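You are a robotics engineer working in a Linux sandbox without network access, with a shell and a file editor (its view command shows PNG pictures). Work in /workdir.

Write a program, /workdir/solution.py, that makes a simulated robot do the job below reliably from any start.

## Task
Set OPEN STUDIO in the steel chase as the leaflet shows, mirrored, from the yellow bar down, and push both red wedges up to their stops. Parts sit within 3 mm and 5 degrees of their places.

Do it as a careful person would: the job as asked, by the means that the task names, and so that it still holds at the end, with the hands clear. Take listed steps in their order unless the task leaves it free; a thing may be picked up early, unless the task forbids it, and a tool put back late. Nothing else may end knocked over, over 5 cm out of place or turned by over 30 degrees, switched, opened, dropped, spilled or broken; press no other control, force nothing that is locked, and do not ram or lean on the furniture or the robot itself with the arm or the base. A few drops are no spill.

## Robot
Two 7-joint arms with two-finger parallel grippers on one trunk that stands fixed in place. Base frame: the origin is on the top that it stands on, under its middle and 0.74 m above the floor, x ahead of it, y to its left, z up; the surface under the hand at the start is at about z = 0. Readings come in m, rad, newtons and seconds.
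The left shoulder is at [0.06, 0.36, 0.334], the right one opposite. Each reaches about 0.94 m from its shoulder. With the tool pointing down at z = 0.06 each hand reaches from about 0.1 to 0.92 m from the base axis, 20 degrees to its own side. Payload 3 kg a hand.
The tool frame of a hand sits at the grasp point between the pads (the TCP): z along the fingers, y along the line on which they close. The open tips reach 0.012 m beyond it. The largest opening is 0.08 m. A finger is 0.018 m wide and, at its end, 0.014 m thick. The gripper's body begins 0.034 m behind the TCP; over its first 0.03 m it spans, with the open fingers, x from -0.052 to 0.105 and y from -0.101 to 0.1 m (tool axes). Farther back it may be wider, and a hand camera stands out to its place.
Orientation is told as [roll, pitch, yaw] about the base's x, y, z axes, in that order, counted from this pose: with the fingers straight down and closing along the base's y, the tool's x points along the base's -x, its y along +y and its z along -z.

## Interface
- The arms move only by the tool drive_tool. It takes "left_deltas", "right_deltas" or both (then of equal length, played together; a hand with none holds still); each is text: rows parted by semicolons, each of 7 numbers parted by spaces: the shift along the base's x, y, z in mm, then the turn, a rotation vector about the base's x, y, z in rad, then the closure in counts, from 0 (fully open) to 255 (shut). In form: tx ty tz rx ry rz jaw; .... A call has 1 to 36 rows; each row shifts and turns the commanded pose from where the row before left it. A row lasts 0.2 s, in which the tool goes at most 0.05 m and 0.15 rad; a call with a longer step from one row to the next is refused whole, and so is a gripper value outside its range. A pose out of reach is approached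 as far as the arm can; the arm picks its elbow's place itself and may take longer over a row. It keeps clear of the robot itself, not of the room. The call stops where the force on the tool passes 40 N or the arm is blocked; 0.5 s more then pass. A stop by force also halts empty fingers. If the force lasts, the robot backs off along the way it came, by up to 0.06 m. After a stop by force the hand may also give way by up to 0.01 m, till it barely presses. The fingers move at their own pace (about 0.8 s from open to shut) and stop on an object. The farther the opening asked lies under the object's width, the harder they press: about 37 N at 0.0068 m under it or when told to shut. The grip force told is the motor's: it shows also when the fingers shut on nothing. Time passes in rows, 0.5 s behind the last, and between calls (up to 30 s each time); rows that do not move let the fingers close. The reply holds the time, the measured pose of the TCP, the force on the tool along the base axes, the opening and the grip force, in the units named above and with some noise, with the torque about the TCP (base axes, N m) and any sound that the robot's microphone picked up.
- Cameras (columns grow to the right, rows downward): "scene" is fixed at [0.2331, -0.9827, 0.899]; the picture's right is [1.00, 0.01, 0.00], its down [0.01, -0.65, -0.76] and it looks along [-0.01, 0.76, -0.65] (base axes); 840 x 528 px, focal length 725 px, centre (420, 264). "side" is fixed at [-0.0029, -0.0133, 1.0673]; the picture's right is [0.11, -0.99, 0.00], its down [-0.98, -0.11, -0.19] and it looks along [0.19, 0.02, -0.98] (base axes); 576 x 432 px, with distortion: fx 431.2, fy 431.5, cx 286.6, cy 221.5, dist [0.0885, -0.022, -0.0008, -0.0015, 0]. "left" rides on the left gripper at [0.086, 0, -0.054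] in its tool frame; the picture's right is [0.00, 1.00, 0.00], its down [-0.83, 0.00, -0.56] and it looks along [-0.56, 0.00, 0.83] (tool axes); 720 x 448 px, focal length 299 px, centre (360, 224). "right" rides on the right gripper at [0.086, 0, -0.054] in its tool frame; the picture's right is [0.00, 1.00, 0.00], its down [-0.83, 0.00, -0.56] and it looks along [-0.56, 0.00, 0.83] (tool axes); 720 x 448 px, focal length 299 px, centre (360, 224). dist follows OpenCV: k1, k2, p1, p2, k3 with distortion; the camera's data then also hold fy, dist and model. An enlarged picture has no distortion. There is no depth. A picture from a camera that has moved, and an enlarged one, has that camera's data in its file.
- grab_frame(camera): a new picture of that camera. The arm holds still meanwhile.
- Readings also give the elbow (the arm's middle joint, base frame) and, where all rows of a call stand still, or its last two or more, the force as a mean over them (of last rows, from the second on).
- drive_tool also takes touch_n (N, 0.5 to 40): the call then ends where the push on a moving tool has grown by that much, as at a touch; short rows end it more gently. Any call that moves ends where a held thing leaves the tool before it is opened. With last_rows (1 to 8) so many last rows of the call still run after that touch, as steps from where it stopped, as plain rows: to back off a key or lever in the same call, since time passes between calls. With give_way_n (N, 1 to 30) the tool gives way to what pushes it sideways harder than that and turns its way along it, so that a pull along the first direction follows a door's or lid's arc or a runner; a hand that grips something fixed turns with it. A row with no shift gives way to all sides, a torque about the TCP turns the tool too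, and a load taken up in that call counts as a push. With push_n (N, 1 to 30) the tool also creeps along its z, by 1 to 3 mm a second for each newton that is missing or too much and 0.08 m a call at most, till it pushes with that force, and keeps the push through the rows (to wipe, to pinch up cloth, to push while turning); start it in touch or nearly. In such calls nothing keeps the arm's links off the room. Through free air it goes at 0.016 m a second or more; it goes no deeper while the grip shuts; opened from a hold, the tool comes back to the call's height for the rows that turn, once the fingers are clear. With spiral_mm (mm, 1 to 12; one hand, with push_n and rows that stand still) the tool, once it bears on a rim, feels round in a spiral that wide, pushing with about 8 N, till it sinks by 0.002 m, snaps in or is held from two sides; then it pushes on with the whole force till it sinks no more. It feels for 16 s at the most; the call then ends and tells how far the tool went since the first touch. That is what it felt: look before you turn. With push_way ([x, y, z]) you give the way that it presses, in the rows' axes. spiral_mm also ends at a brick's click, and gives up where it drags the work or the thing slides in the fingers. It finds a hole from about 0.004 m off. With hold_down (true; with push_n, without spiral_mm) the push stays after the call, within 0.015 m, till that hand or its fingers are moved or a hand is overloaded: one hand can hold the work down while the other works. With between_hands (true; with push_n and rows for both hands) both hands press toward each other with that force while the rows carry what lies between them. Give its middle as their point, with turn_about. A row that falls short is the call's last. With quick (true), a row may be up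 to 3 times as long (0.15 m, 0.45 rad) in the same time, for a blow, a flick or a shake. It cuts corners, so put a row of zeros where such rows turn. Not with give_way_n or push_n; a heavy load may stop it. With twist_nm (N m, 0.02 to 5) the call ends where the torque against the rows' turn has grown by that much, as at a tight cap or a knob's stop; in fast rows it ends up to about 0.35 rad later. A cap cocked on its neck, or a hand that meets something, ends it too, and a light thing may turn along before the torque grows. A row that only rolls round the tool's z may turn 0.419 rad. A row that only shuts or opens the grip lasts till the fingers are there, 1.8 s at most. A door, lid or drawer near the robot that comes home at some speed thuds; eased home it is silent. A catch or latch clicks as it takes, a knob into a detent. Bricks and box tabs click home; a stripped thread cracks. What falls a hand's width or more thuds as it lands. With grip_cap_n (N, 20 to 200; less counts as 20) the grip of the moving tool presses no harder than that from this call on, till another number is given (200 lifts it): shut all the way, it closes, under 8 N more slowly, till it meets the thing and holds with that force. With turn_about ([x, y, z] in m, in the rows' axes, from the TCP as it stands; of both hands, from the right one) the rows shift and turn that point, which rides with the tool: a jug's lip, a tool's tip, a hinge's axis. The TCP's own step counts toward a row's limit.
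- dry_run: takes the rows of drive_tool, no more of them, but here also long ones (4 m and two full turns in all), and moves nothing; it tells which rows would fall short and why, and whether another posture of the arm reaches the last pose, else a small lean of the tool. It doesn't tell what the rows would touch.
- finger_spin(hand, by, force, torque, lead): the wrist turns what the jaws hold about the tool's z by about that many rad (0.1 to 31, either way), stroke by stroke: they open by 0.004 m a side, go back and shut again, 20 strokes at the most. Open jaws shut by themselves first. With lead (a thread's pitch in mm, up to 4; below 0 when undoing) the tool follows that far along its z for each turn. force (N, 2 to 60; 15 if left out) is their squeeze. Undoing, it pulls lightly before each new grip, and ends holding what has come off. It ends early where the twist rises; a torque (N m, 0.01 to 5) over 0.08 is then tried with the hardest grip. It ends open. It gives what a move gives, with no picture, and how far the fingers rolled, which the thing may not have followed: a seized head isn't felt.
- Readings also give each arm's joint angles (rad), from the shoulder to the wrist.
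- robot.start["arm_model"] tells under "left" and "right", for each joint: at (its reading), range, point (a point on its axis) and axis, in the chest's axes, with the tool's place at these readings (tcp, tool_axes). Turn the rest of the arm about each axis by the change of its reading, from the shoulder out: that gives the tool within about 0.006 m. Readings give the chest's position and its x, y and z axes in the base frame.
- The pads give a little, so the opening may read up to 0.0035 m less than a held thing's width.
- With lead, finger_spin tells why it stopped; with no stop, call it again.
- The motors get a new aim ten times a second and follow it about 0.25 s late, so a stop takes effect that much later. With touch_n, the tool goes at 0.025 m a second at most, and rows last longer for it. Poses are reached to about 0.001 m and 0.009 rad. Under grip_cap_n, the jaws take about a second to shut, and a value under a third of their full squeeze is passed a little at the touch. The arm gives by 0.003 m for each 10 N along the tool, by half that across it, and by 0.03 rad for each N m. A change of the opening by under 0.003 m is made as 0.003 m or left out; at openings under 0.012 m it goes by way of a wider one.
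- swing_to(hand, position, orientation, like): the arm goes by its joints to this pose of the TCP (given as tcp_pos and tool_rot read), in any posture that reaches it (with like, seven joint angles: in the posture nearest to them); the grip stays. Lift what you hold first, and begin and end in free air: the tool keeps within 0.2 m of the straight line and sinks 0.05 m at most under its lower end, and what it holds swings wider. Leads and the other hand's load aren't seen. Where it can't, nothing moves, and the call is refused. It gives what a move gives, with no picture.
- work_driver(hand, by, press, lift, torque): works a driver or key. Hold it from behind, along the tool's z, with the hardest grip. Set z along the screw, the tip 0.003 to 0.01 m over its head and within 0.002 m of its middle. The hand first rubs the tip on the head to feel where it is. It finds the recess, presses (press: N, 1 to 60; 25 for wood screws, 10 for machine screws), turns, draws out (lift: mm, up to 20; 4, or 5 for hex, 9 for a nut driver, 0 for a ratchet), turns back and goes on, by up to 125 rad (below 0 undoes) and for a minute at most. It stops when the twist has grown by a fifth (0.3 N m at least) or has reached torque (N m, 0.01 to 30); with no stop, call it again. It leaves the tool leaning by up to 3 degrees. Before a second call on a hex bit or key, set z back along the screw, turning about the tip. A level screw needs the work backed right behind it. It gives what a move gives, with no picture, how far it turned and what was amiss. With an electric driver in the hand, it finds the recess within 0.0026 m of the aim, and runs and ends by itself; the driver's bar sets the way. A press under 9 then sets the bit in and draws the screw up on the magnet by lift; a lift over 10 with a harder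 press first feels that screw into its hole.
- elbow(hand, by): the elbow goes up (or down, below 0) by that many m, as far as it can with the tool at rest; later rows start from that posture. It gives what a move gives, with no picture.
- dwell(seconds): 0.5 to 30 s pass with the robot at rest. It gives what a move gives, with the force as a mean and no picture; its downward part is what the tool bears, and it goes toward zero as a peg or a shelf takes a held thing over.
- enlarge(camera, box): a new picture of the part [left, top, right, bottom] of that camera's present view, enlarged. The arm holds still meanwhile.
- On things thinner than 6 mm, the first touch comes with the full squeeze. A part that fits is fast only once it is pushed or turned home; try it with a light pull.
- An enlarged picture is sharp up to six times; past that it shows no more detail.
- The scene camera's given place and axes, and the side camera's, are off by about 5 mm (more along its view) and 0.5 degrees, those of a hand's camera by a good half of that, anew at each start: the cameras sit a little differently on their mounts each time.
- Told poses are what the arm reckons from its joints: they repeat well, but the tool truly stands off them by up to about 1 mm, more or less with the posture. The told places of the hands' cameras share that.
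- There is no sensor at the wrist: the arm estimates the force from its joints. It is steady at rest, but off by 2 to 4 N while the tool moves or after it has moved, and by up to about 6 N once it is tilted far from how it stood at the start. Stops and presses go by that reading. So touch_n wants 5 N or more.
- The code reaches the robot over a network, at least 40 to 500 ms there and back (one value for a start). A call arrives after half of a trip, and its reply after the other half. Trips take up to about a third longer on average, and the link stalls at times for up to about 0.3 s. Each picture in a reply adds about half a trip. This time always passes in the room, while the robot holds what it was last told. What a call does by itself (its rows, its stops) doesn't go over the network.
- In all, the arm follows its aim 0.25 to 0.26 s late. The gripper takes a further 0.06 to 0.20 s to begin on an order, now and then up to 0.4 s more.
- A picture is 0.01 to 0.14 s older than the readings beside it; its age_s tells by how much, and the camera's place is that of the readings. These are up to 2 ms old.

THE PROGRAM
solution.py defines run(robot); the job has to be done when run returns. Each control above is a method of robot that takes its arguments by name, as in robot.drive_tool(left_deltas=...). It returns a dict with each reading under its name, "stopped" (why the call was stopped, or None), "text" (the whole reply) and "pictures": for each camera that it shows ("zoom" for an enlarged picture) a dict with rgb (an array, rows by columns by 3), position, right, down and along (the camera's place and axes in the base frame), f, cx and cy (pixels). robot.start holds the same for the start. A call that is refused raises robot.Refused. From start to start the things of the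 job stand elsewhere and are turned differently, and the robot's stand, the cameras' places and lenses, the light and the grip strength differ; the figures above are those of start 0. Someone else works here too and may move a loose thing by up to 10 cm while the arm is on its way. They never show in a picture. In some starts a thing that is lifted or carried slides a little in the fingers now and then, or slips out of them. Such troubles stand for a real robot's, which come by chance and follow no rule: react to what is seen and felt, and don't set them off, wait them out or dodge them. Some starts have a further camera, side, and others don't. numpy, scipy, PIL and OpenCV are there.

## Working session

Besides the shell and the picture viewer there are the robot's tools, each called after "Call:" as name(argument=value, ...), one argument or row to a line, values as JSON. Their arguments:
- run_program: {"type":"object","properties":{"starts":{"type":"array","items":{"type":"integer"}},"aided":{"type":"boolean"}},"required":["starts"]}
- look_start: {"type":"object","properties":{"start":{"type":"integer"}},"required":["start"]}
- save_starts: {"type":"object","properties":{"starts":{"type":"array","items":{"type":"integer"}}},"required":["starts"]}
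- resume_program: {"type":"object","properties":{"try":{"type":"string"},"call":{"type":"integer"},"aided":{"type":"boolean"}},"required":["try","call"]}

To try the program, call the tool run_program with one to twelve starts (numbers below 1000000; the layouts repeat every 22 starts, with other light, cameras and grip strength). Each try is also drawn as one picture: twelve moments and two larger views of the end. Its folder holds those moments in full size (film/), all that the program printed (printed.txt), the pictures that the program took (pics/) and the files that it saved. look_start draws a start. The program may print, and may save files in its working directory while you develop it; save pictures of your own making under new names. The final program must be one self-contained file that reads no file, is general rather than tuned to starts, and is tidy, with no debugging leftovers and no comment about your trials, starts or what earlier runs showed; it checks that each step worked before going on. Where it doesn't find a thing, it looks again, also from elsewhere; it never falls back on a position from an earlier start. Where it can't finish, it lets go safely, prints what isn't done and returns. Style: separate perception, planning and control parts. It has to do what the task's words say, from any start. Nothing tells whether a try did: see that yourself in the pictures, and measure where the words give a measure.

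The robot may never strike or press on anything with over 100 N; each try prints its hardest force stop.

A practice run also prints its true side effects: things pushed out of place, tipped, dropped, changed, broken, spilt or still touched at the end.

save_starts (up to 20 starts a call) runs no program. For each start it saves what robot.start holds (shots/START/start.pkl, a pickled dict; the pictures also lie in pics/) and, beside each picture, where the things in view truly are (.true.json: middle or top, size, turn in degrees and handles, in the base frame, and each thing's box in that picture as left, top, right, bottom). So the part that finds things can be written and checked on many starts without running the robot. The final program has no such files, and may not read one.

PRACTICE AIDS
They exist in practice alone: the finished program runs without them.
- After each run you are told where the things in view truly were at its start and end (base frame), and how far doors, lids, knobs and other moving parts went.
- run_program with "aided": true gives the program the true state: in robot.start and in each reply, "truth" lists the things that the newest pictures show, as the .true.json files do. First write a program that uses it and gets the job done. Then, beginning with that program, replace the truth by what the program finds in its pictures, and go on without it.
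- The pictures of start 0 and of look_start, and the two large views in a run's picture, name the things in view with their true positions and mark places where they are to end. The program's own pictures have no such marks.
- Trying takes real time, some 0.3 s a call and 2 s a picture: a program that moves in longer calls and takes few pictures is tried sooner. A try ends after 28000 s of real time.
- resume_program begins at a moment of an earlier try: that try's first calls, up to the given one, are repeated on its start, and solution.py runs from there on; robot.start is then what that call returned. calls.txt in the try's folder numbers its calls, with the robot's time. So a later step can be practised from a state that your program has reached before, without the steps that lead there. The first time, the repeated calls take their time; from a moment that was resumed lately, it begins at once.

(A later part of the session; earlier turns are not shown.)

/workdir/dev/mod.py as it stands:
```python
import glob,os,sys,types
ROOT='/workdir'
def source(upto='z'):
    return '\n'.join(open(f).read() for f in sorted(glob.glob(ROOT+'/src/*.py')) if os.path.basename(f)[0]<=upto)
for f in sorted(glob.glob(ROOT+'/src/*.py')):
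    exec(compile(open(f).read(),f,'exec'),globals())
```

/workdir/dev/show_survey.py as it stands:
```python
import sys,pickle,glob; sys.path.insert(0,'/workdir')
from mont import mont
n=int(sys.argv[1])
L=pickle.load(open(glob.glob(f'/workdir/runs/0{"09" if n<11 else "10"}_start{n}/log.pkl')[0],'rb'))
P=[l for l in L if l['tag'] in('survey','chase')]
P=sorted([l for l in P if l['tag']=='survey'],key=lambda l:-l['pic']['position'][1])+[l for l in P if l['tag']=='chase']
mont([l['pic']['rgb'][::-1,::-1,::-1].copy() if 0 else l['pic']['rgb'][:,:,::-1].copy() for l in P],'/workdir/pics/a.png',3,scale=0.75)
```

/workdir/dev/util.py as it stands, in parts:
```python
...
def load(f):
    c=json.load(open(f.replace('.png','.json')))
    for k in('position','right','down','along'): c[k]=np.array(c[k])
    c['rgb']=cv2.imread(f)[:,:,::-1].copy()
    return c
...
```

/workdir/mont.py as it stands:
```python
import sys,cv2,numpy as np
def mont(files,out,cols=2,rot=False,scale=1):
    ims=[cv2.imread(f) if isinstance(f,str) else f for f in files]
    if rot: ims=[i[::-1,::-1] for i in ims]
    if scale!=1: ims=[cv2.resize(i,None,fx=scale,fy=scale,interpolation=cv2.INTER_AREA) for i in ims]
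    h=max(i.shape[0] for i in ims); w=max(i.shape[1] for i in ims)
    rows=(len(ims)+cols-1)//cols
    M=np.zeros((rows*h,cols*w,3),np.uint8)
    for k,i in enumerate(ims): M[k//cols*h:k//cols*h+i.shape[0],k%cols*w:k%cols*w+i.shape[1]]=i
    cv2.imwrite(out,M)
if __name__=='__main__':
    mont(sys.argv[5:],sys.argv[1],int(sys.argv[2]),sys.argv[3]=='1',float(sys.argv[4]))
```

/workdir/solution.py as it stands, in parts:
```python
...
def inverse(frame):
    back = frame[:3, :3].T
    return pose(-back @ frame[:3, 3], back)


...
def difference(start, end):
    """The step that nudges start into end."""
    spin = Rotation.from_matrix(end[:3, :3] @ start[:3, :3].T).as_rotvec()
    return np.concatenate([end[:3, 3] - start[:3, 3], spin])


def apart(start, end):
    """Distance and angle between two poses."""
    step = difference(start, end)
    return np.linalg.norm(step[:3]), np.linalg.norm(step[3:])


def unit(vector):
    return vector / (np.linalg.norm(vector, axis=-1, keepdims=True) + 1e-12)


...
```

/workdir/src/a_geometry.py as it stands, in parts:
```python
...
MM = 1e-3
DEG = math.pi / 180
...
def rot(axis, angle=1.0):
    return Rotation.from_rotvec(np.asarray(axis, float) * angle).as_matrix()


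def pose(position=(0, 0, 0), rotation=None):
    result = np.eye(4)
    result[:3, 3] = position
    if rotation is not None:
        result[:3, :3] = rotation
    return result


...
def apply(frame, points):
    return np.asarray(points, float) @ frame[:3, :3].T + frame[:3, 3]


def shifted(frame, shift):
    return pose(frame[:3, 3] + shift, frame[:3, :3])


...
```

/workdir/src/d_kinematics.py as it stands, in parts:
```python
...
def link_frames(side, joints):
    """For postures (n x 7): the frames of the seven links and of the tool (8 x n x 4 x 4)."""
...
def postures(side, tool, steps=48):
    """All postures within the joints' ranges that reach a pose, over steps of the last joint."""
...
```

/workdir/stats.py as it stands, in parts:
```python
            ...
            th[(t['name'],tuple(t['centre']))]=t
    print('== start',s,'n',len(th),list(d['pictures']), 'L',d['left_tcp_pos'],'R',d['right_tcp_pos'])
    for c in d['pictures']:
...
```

View /workdir/pics/a.png

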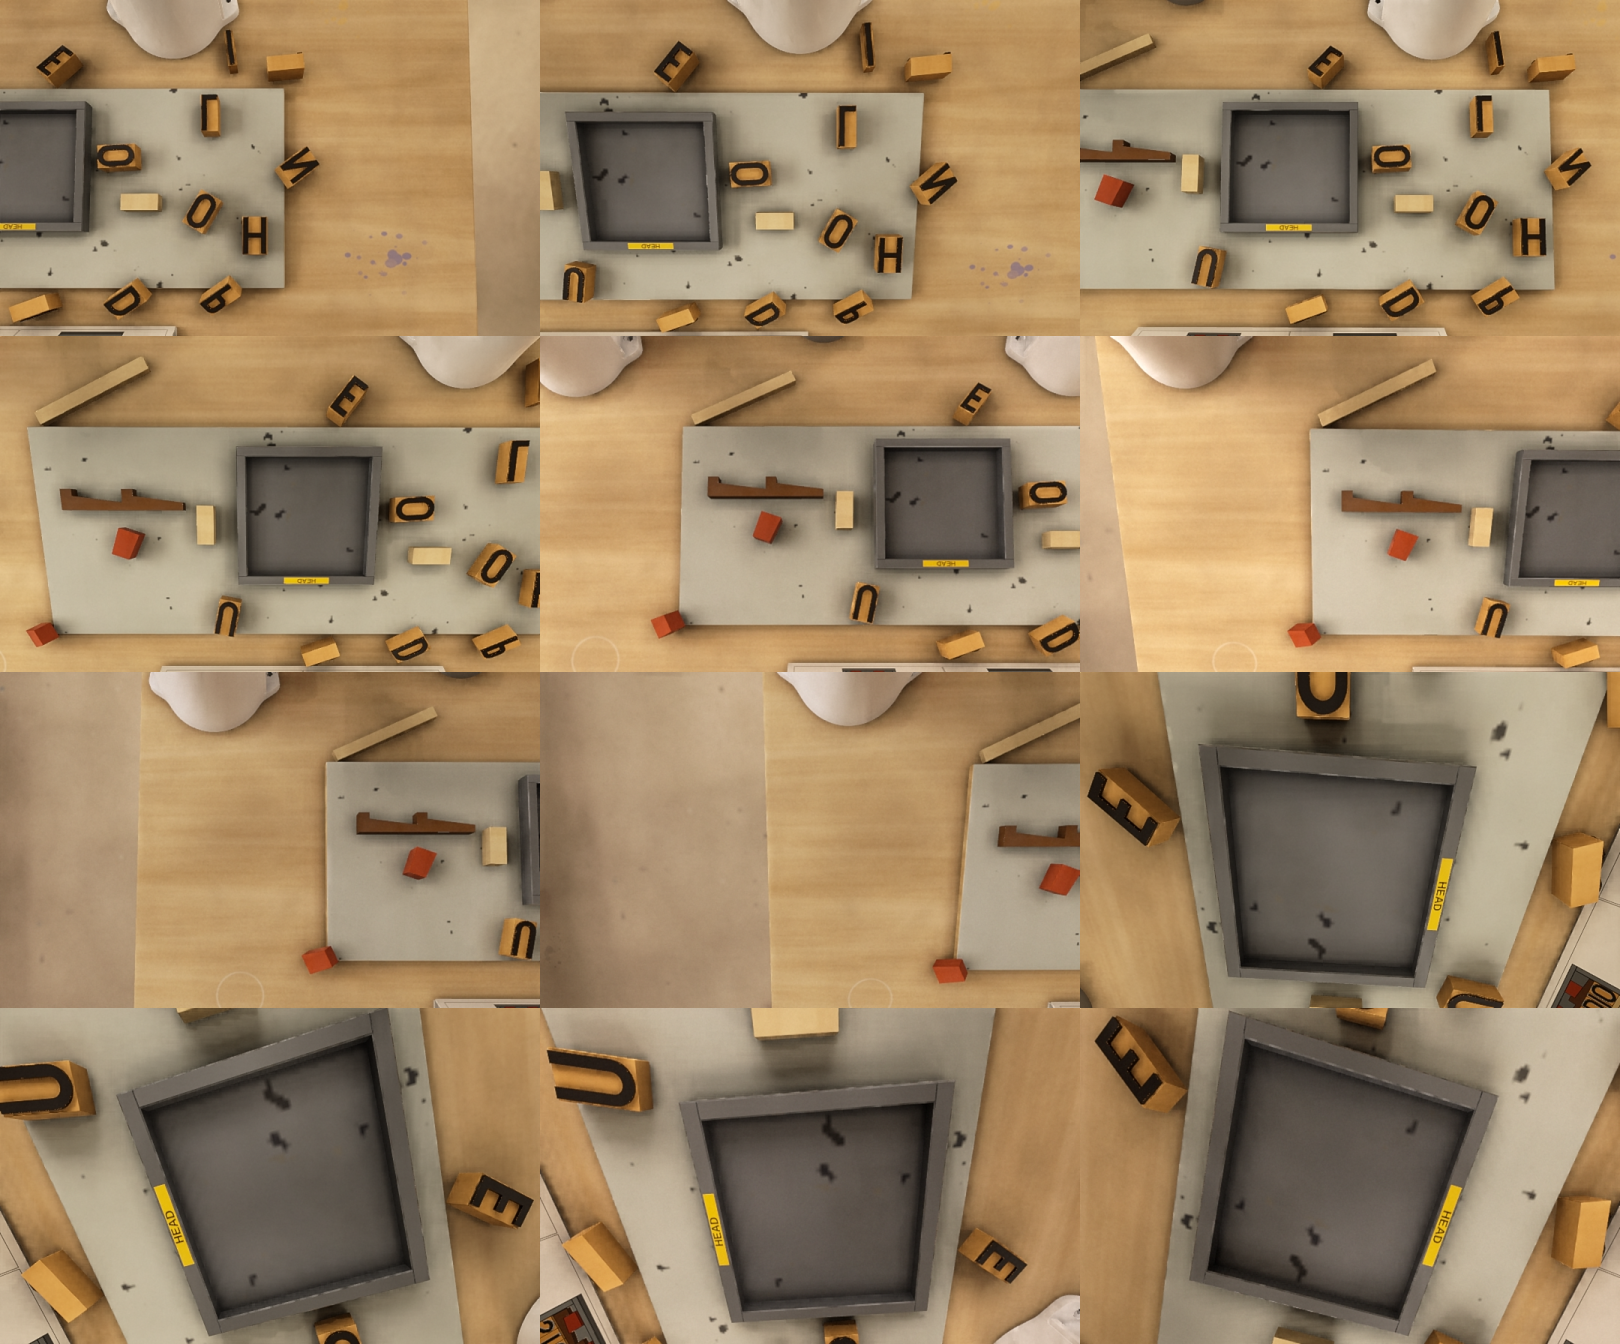

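```bash
cd /workdir
cat > dev/body.py <<'E'
import sys,pickle; sys.path.insert(0,'/workdir/dev')
from mod import *
# (link, from, to, radius) mm
LIMBS=[(0,(0,0,-290),(0,0,-60),58),(0,(0,-70,0),(0,70,0),60),(1,(0,0,0),(0,0,240),58),
 (3,(0,-55,0),(0,55,0),58),(4,(0,0,-300),(0,0,-200),58),(4,(0,75,-190),(0,85,-20),35),(5,(0,-35,0),(0,75,0),50),(7,(0,0,-250),(0,0,-120),46)]
if __name__=='__main__':
    out=[]
    for s in (0,1):
        d=pickle.load(open(f'/workdir/shots/{s}/start.pkl','rb'))
        p=d['pictures']['scene']; im=p['rgb'][...,::-1].copy()
        for side in('left','right'):
            F=link_frames(side,d[side+'_joint angles'])[:,0]
            for l,a,b,r in LIMBS:
                for t in np.linspace(0,1,4):
                    P=apply(F[l],(np.array(a)+t*(np.array(b)-a))*MM)-p['position']
                    z=P@p['along']; u=P@p['right']/z*p['f']+p['cx']; v=P@p['down']/z*p['f']+p['cy']
                    cv2.circle(im,(int(u),int(v)),int(r*MM/z*p['f']),(0,0,255) if side=='left' else (0,160,0),1)
        out.append(im)
    sys.path.insert(0,'/workdir'); from mont import mont; mont(out,'/workdir/pics/a.png',2)
E
python3 dev/body.py; ls runs/009_start3/film | head -20
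```

```text
00_0s.png
01_0s.png
02_6s.png
03_6s.png
04_12s.png
05_12s.png
06_21s.png
07_21s.png
08_30s.png
09_30s.png
10_30s.png
11_30s.png
```

View /workdir/pics/a.png

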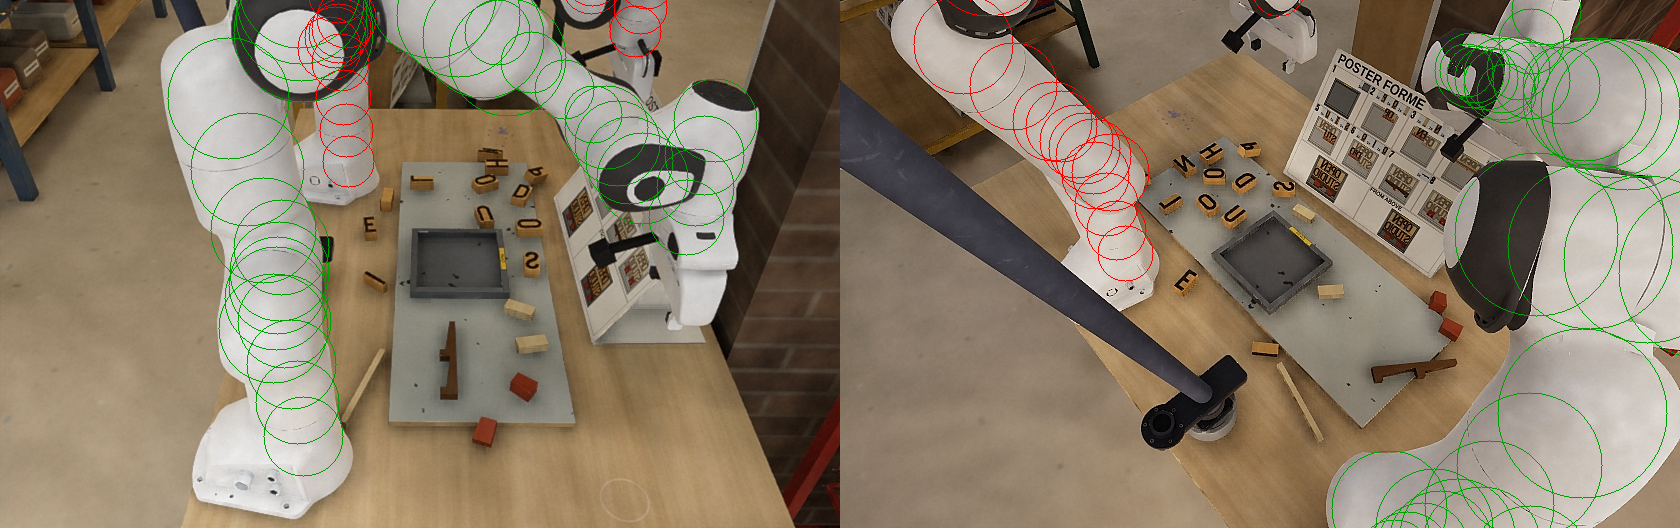

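```bash
cd /workdir; cat > src/e_body.py <<'E'
def lattice(x0, x1, y0, y1, z0, z1, pitch):
    """Points on the surface of a box, all given in millimetres."""
    spans = [np.linspace(a, b, 1 + math.ceil(abs(b - a) / pitch)) for a, b in ((x0, x1), (y0, y1), (z0, z1))]
    points = np.stack(np.meshgrid(*spans), -1).reshape(-1, 3)
    return points[((points == (x0, y0, z0)) | (points == (x1, y1, z1))).any(1)] * MM


def beads(start, end, radius):
    """A capsule, given in millimetres, as a string of balls (x, y, z, radius)."""
    count = 2 + int(math.dist(start, end) / 35)
    return np.column_stack([np.linspace(start, end, count), np.full(count, radius)]) * MM


def gap(first, second):
    """The least distance between two stacks of sets of balls."""
    between = np.linalg.norm(first[..., :, None, :3] - second[..., None, :, :3], axis=-1)
    return (between - first[..., :, None, 3] - second[..., None, :, 3]).min((-1, -2))


# The finger on the tool's +y side, with its pad at y = 0, and the rest of the hand (tool frame).
FINGER = np.vstack([lattice(-9, 9, 0, 14.5, -7, 12, 4.5), lattice(-10, 10, 2, 20, -16, -12, 5),
                    lattice(-10.5, 10.5, 2, 27, -34, -22, 7)])
PALM = np.vstack([lattice(-20, 20, -101, 101, -90, -34, 14), lattice(-31, 31, -55, 55, -100, -46, 16),
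                  lattice(-52, -27, -16, 16, -84, -46, 13), lattice(72, 96, -22, 22, -74, -46, 12),
                  lattice(90, 106, -22, 22, -84, -62, 12), lattice(30, 90, -12, 12, -100, -78, 15)])

# Each arm as balls, by the number of the frame that they ride on.
UPPER_LINKS = {0: np.vstack([beads((0, 0, -300), (0, 0, -60), 60), beads((0, -70, 0), (0, 70, 0), 60)]),
               1: beads((0, 0, 0), (0, 0, 240), 58)}
MIDDLE_LINKS = {3: beads((0, -55, 0), (0, 55, 0), 58), 4: beads((0, 0, -300), (0, 0, -200), 58)}
LOWER_LINKS = {4: beads((0, 75, -170), (0, 85, -20), 35), 5: beads((0, -35, 0), (0, 70, 0), 50),
               7: np.vstack([beads((0, 0, -250), (0, 0, -125), 46), beads((0, -45, -130), (0, 45, -130), 32),
                             beads((0, -75, -75), (0, 75, -75), 28), beads((0, -82, -52), (0, 82, -52), 22),
                             beads((-35, 0, -65), (-35, 0, -65), 24), beads((45, 0, -85), (90, 0, -66), 24),
                             beads((0, -42, -20), (0, 42, -20), 15), beads((0, -36, 0), (0, 36, 0), 12)])}
STAND = np.vstack([beads((-20, -360, 20), (55, -360, 20), 78), beads((-20, 360, 20), (55, 360, 20), 78),
                   beads((-30, 0, 20), (20, 0, 90), 45), beads((-10, 0, 100), (-10, 0, 1000), 30)])


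def posed_balls(frames, links):
    """The balls of some links for a stack of postures (n x balls x 4)."""
    sets = []
    for number, balls in links.items():
        middles = np.einsum("nij,kj->nki", frames[number, :, :3, :3], balls[:, :3]) + frames[number, :, None, :3, 3]
        sets.append(np.dstack([middles, np.broadcast_to(balls[:, 3], middles.shape[:2])]))
    return np.hstack(sets)


def own_clearance(side, joints):
    """For each posture: how far the arm keeps from itself and from the robot's stand."""
    frames = link_frames(side, joints)
    upper, middle, lower = (posed_balls(frames, links) for links in (UPPER_LINKS, MIDDLE_LINKS, LOWER_LINKS))
    return np.minimum.reduce([gap(lower, upper), gap(lower, STAND), gap(middle, STAND)])
E
cat > dev/hard.py <<'E'
import sys,json,glob,pickle; sys.path.insert(0,'/workdir/dev')
from mod import *
np.set_printoptions(precision=2,suppress=True,linewidth=200)
DOWN=np.diag([-1,1,-1.])
def truth(s):
    th={}
    for f in glob.glob(f'/workdir/shots/{s}/pics/*.true.json'):
        for t in json.load(open(f))['things']: th[(t['name'],tuple(t['centre']))]=t
    return list(th.values())
def cands(c,yaw,lift=0.0):
    out=[]
    for k in range(4):
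        for tilt in np.arange(-50,51,10):
            R=rot(Z,yaw+k*np.pi/2)@rot(Y,tilt*DEG)@DOWN
            T=pose([c[0],c[1],c[2]+0.006],R)
            if apply(T,PALM)[:,2].min()<c[2]-0.008: continue
            T=shifted(T,lift*Z)
            Q=postures('left',T,36)
            if not len(Q): continue
            cl=own_clearance('left',Q)
            m=np.minimum(Q-JOINT_LOW,JOINT_HIGH-Q).min(1)
            low=posed_balls(link_frames('left',Q),{**MIDDLE_LINKS,5:LOWER_LINKS[5]}); low=(low[...,2]-low[...,3]).min(1)
            sc=np.minimum.reduce([cl,m*0.25,low-0.04]); i=sc.argmax()
            out.append((sc[i],k,tilt,cl[i],m[i],Q[i],T))
    return sorted(out,key=lambda o:-o[0])
if __name__=='__main__':
  for s in range(22):
    for t in truth(s):
        c=t['centre']; r=np.hypot(c[0]-.06,c[1]-.36)
        if r<0.17:
            o=cands(c,t['yaw']*DEG)
            print(s,t['name'][7:8],c,'r %.3f'%r,t['tilt'],'|',' '.join(f'k{x[1]} t{x[2]} {x[0]*1000:.0f}' for x in o[:3]),o[0][5] if o else '')
E
python3 dev/hard.py
```

```text
0 t [0.153, 0.269, 0.014] r 0.130 90 | k0 t-20 36 k2 t50 36 k0 t-10 26 [ 1.07  0.54 -0.66  2.85 -2.12 -0.39 -1.03]
1 e [0.13, 0.238, 0.012] r 0.141 0 | k2 t50 46 k0 t-20 46 k0 t-10 36 [ 0.46  0.41  0.55  2.85 -0.54  0.91  0.28]
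2 t [0.196, 0.293, 0.024] r 0.152 0 | k2 t50 60 k0 t-20 47 k0 t-10 44 [ 2.07 -0.97 -2.06  2.76 -0.98  1.37  0.77]
4 e [0.117, 0.245, 0.012] r 0.128 0 | k1 t50 21 k3 t-30 21 k3 t-20 21 [-1.03  1.21  0.98  2.85 -1.15  1.34  1.1 ]
6 e [0.155, 0.234, 0.012] r 0.158 0 | k0 t50 50 k2 t-20 48 k3 t50 46 [ 2.24 -0.91 -2.19  2.82 -0.82  1.01  0.93]
7 t [0.201, 0.427, 0.022] r 0.156 24 | k2 t50 65 k0 t-10 49 k2 t40 46 [-1.98  0.92  1.05  2.76 -0.91  1.29  0.77]
7 i [0.157, 0.254, 0.006] r 0.144 90 | k1 t-20 41 k3 t50 41 k3 t40 39 [-2.43 -0.55 -2.59  2.82  2.09 -0.38  0.93]
8 e [0.129, 0.219, 0.012] r 0.157 0 | k0 t-20 54 k2 t50 54 k0 t-10 53 [ 1.    0.51 -0.23  2.7  -2.55 -0.34 -0.38]
8 t [0.148, 0.498, 0.012] r 0.164 0 | k2 t50 73 k0 t-10 57 k2 t40 54 [ 0.6   1.23 -1.09  2.69  1.12  1.58 -0.87]
10 t [0.147, 0.281, 0.014] r 0.118 90 | k1 t-30 19 k3 t50 19 k1 t-20 19 [ 1.42  0.67 -0.52  2.66 -2.73 -0.43 -0.7 ]
11 t [0.228, 0.369, 0.024] r 0.168 0 | k1 t50 71 k3 t-10 62 k1 t40 58 [-2.01 -0.75  2.12  2.74  0.89  1.28 -0.54]
12 e [0.159, 0.227, 0.018] r 0.166 15 | k3 t50 64 k1 t-10 62 k3 t40 51 [-0.83  1.03  1.04  2.75 -0.92  1.24  0.93]
12 t [0.223, 0.365, 0.024] r 0.163 0 | k3 t50 69 k1 t-10 58 k3 t40 55 [ 1.62 -1.29 -1.98  2.7  -1.2   1.77  0.77]
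12 i [0.135, 0.502, 0.012] r 0.161 0 | k2 t50 70 k0 t-10 54 k2 t40 51 [ 0.05  0.68 -0.9   2.75  0.79  1.13 -0.54]
14 t [0.141, 0.248, 0.012] r 0.138 0 | k3 t50 43 k1 t-20 43 k1 t-10 34 [ 2.03 -1.51 -2.1   2.76 -1.27  1.73  1.1 ]
14 i [0.215, 0.317, 0.024] r 0.161 0 | k0 t50 56 k2 t-20 54 k2 t-10 52 [ 2.13 -1.09 -2.    2.75 -1.21  1.66  0.6 ]
15 t [0.214, 0.339, 0.024] r 0.155 0 | k0 t50 64 k2 t-10 49 k0 t40 45 [-1.61  1.24  1.11  2.73 -1.09  1.56  0.93]
16 t [0.142, 0.488, 0.012] r 0.152 0 | k1 t50 56 k3 t-20 55 k3 t-10 47 [ 0.11  0.71 -0.93  2.77  0.91  1.2  -0.54]
16 i [0.183, 0.297, 0.024] r 0.138 0 | k0 t50 38 k2 t-20 38 k2 t-10 35 [ 1.52 -1.31 -2.08  2.81 -1.14  1.49  1.1 ]
17 e [0.17, 0.262, 0.02] r 0.147 24 | k3 t50 56 k1 t-20 52 k1 t-10 41 [ 2.37 -1.06 -2.05  2.75 -1.07  1.48  0.77]
17 t [0.218, 0.413, 0.024] r 0.167 0 | k3 t50 74 k1 t-10 61 k3 t40 58 [ 1.54 -0.86 -2.07  2.73 -0.97  1.37  0.6 ]
18 i [0.128, 0.445, 0.012] r 0.109 0 | k3 t-30 2 k3 t-20 2 k1 t50 2 [ 0.03  0.68 -0.59  2.71 -2.7  -0.37 -0.87]
19 t [0.191, 0.293, 0.024] r 0.147 0 | k1 t50 56 k3 t-20 50 k3 t-10 40 [-0.83  0.76  1.03  2.79 -0.89  1.24  0.6 ]
20 t [0.119, 0.457, 0.012] r 0.114 0 | k0 t-30 27 k2 t50 23 k0 t-20 20 [ 2.44 -0.65  2.75  2.65 -2.7  -0.45 -0.54]
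21 t [0.135, 0.231, 0.012] r 0.149 0 | k0 t-20 42 k2 t40 41 k2 t50 41 [ 1.02  0.52  0.48  2.81  2.17 -0.38  0.77]
21 i [0.13, 0.45, 0.012] r 0.114 0 | k2 t-10 11 k2 t-30 11 k0 t50 11 [-0.58  0.36 -0.34  2.91 -2.76 -0.03 -1.03]
```

```bash
cd /workdir; python3 - <<'E'
import pickle,glob
L=pickle.load(open('runs/010_start13/log.pkl','rb'))
p=[l for l in L if l['tag']=='survey'][0]
print({k:v for k,v in p['pic'].items() if k!='rgb'}); print(p['tool'])
E
cat > dev/exp_reach.py <<'E'
import time,pickle
LOG=[]
DOWN=np.diag([-1,1,-1.])
def tool(st,s): return pose(st[s+'_tcp_pos'],Rotation.from_euler('xyz',st[s+'_tool_rot']).as_matrix()@DOWN)
def rows(a,b,jaw=0,step=0.048):
    d=difference(a,b); n=int(max(1,np.ceil(np.linalg.norm(d[:3])/step),np.ceil(np.linalg.norm(d[3:])/0.145)))
    return ';'.join([' '.join(f'{v:.4f}' for v in list(d[:3]*1000/n)+list(d[3:]/n))+f' {jaw}']*n)
def go(robot,st,s,T,jaw=0,step=0.048): return robot.drive_tool(**{s+'_deltas':rows(tool(st,s),T,jaw,step)})
def swing(robot,s,T,q):
    return robot.swing_to(hand=s,position=[float(v) for v in T[:3,3]],orientation=[float(v) for v in Rotation.from_matrix(T[:3,:3]@DOWN).as_euler('xyz')],like=[float(v) for v in q])
def cam(p,yaw,pitch):
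    R=rot(Z,yaw)@rot(Y,pitch)@DOWN
    return pose(np.array(p)-R@[0.086,0,-0.054],R)
def near(s,T,q):
    Q=postures(s,T,200); return Q[np.abs(Q-q).sum(1).argmin()] if len(Q) else q
def run(robot):
    np.set_printoptions(precision=2,suppress=True,linewidth=200)
    st=robot.start
    job=min(JOBS,key=lambda j:np.linalg.norm(np.array(j['id'])-st['left_tcp_pos']))
    home=pose([0.40,0.40,0.28],DOWN)
    st=go(robot,st,'left',home); qh=np.array(st['left_joint angles'])
    for name,c in job.get('glyphs',[]):
        s='left' if c[1]>0.08 else 'right'
        T=cam([max(c[0],0.30),c[1],0.20],0,0.3 if c[0]>0.25 else 0.0)
        if s=='right': st=go(robot,st,'left',home)
        st=go(robot,st,s,T); T=tool(st,s)
        C=T@pose([0.086,0,-0.054],np.array([[0,-0.829,-0.559],[1,0,0],[0,-0.559,0.829]]))
        p=apply(inverse(C),c); u,v=p[:2]/p[2]*299+[360,224]
        r=robot.enlarge(camera=s,box=[int(u-80),int(v-50),int(u+80),int(v+50)])
        LOG.append(dict(tag=name,pic=r['pictures']['zoom'],c=c))
    for name,cl,T,q in job.get('reach',[]):
        T=np.array(T); q=np.array(q)
        away=unit(np.array([T[0,3]-0.06,T[1,3]-0.36,0]))
        pre=shifted(T,-0.05*T[:3,2]+0.03*Z+0.0*away); qp=near('left',pre,q); t0=st['time']
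        print(name,'clear',round(cl*1000),'pre',own_clearance('left',qp)*1000,'want',qp)
        try: st=swing(robot,'left',pre,qp)
        except robot.Refused as e:
            print('  refused',str(e)[:200]); continue
        print('  got',np.array(st['left_joint angles']),'t %.1f'%(st['time']-t0),st['stopped'],np.array(apart(tool(st,'left'),pre))*1000)
        print('  dry',robot.dry_run(left_deltas=rows(tool(st,'left'),T,40,0.01))['text'][-220:])
        st=go(robot,st,'left',T,40,0.01)
        print('  down',np.array(st['left_joint angles']),st['stopped'],np.array(apart(tool(st,'left'),T))*1000,own_clearance('left',st['left_joint angles'])*1000,np.array(st['left_ft_force']))
        robot.grab_frame(camera='left')
        st=go(robot,st,'left',pre,40,0.02); t0=st['time']
        try: st=swing(robot,'left',home,qh); print('  home t %.1f'%(st['time']-t0),st['stopped'],np.array(st['left_joint angles']))
        except robot.Refused as e: print('  home refused',str(e)[:200])
    pickle.dump(LOG,open('log.pkl','wb'))
E
cat > dev/mk_reach.py <<'E'
import sys; sys.path.insert(0,'/workdir/dev')
from hard import *
J=[]
for s in (18,21,10,4,13):
    j=dict(id=pickle.load(open(f'/workdir/shots/{s}/start.pkl','rb'))['left_tcp_pos'])
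    if s==13:
        j['glyphs']=[(t['name'][7],t['centre']) for t in sorted(truth(s),key=lambda t:-t['centre'][1]) if 'letter' in t['name']]
        print([(t['name'][7],t['centre'],t['yaw']) for t in truth(s) if 'letter' in t['name']])
    else:
        j['reach']=[]
        for t in truth(s):
            c=t['centre']; r=np.hypot(c[0]-.06,c[1]-.36)
            if r<0.135:
                o=cands(c,t['yaw']*DEG)
                for x in o[:6:2]+o[8:9]: j['reach'].append((f'k{x[1]} t{x[2]}',x[3],x[6].round(5).tolist(),x[5].round(3).tolist()))
    J.append(j)
open('/workdir/solution.py','w').write(source()+'\nJOBS='+repr(J).replace('np.float64','')+'\n'+open('/workdir/dev/exp_reach.py').read())
E
python3 dev/mk_reach.py; python3 dev/show_survey.py 13
```

```text
{'position': array([0.4206, 0.5019, 0.4604]), 'right': array([-0.0057,  1.    , -0.0026]), 'down': array([ 0.9991,  0.0056, -0.0402]), 'along': array([-0.0402, -0.0028, -0.9992]), 'f': 432.0, 'cx': 360.0, 'cy': 323.7, 'age_s': 0.044}
[[-0.8038773  -0.00697384 -0.59475428  0.4569    ]
 [-0.00321553  0.9999676  -0.00737905  0.5005    ]
 [ 0.59478647 -0.0040194  -0.80387368  0.3659    ]
 [ 0.          0.          0.          1.        ]]
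[('o', [0.321, 0.251, 0.024], -90.0), ('p', [0.31, 0.327, 0.024], -64.0), ('e', [0.134, 0.126, 0.012], -2.0), ('n', [0.458, 0.327, 0.024], 133.0), ('s', [0.429, 0.114, 0.024], -153.0), ('t', [0.222, 0.244, 0.024], -160.0), ('u', [0.424, -0.03, 0.024], 177.0), ('d', [0.441, 0.253, 0.024], 5.0), ('i', [0.135, 0.005, 0.012], -79.0), ('o', [0.306, 0.416, 0.024], -44.0)]
```

View /workdir/pics/a.png

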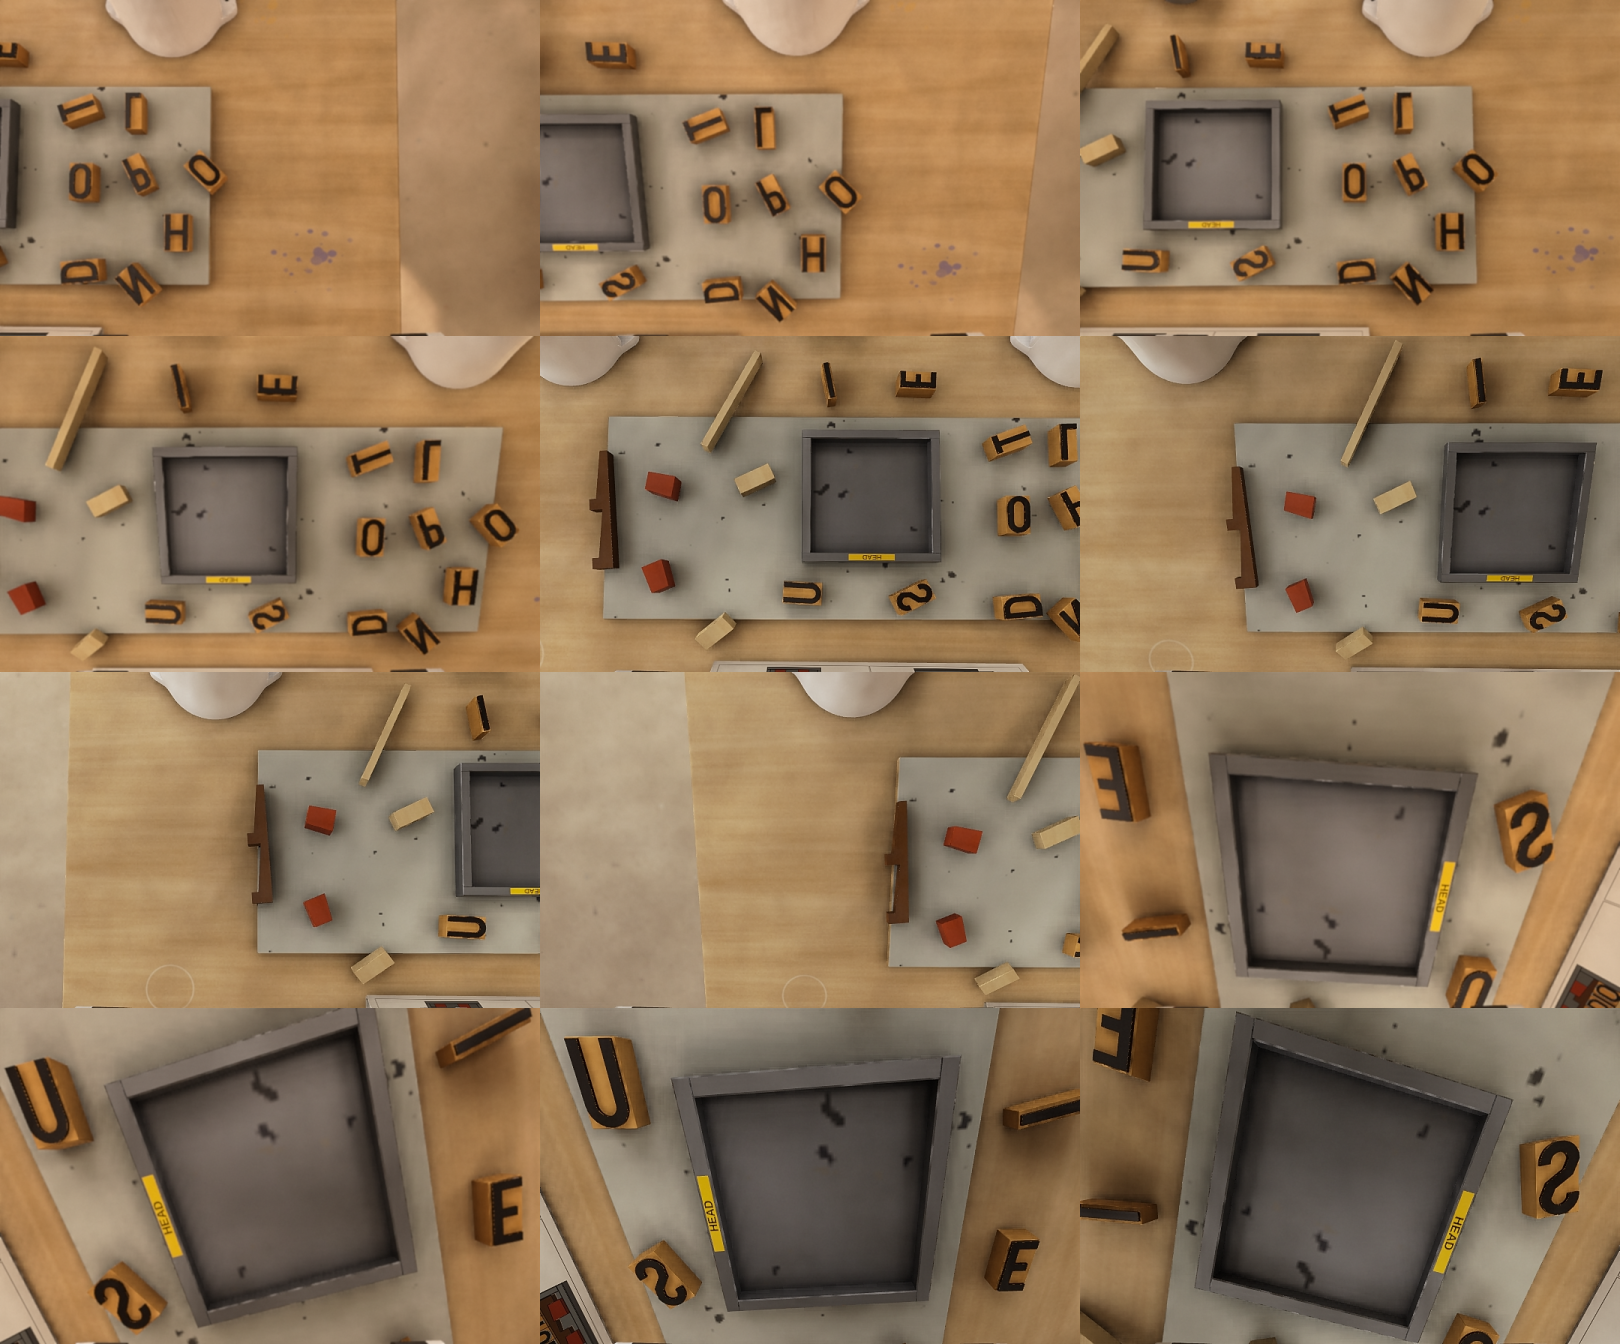

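```bash
cd /workdir; sed -i "s/if 'letter' in t\['name'\]\]$/if 'letter' in t['name']]; j['glyphs'][1:1]=[('h',[0.391,0.381,0.024]),('l',[0.233,0.325,0.024])]/" dev/mk_reach.py; python3 dev/mk_reach.py >/dev/null; grep -o "'glyphs.*" solution.py | head -1 | cut -c1-500
```

```text
'glyphs': [('o', [0.306, 0.416, 0.024]), ('h', [0.391, 0.381, 0.024]), ('l', [0.233, 0.325, 0.024]), ('p', [0.31, 0.327, 0.024]), ('n', [0.458, 0.327, 0.024]), ('d', [0.441, 0.253, 0.024]), ('o', [0.321, 0.251, 0.024]), ('t', [0.222, 0.244, 0.024]), ('e', [0.134, 0.126, 0.012]), ('s', [0.429, 0.114, 0.024]), ('i', [0.135, 0.005, 0.012]), ('u', [0.424, -0.03, 0.024])]}]
```

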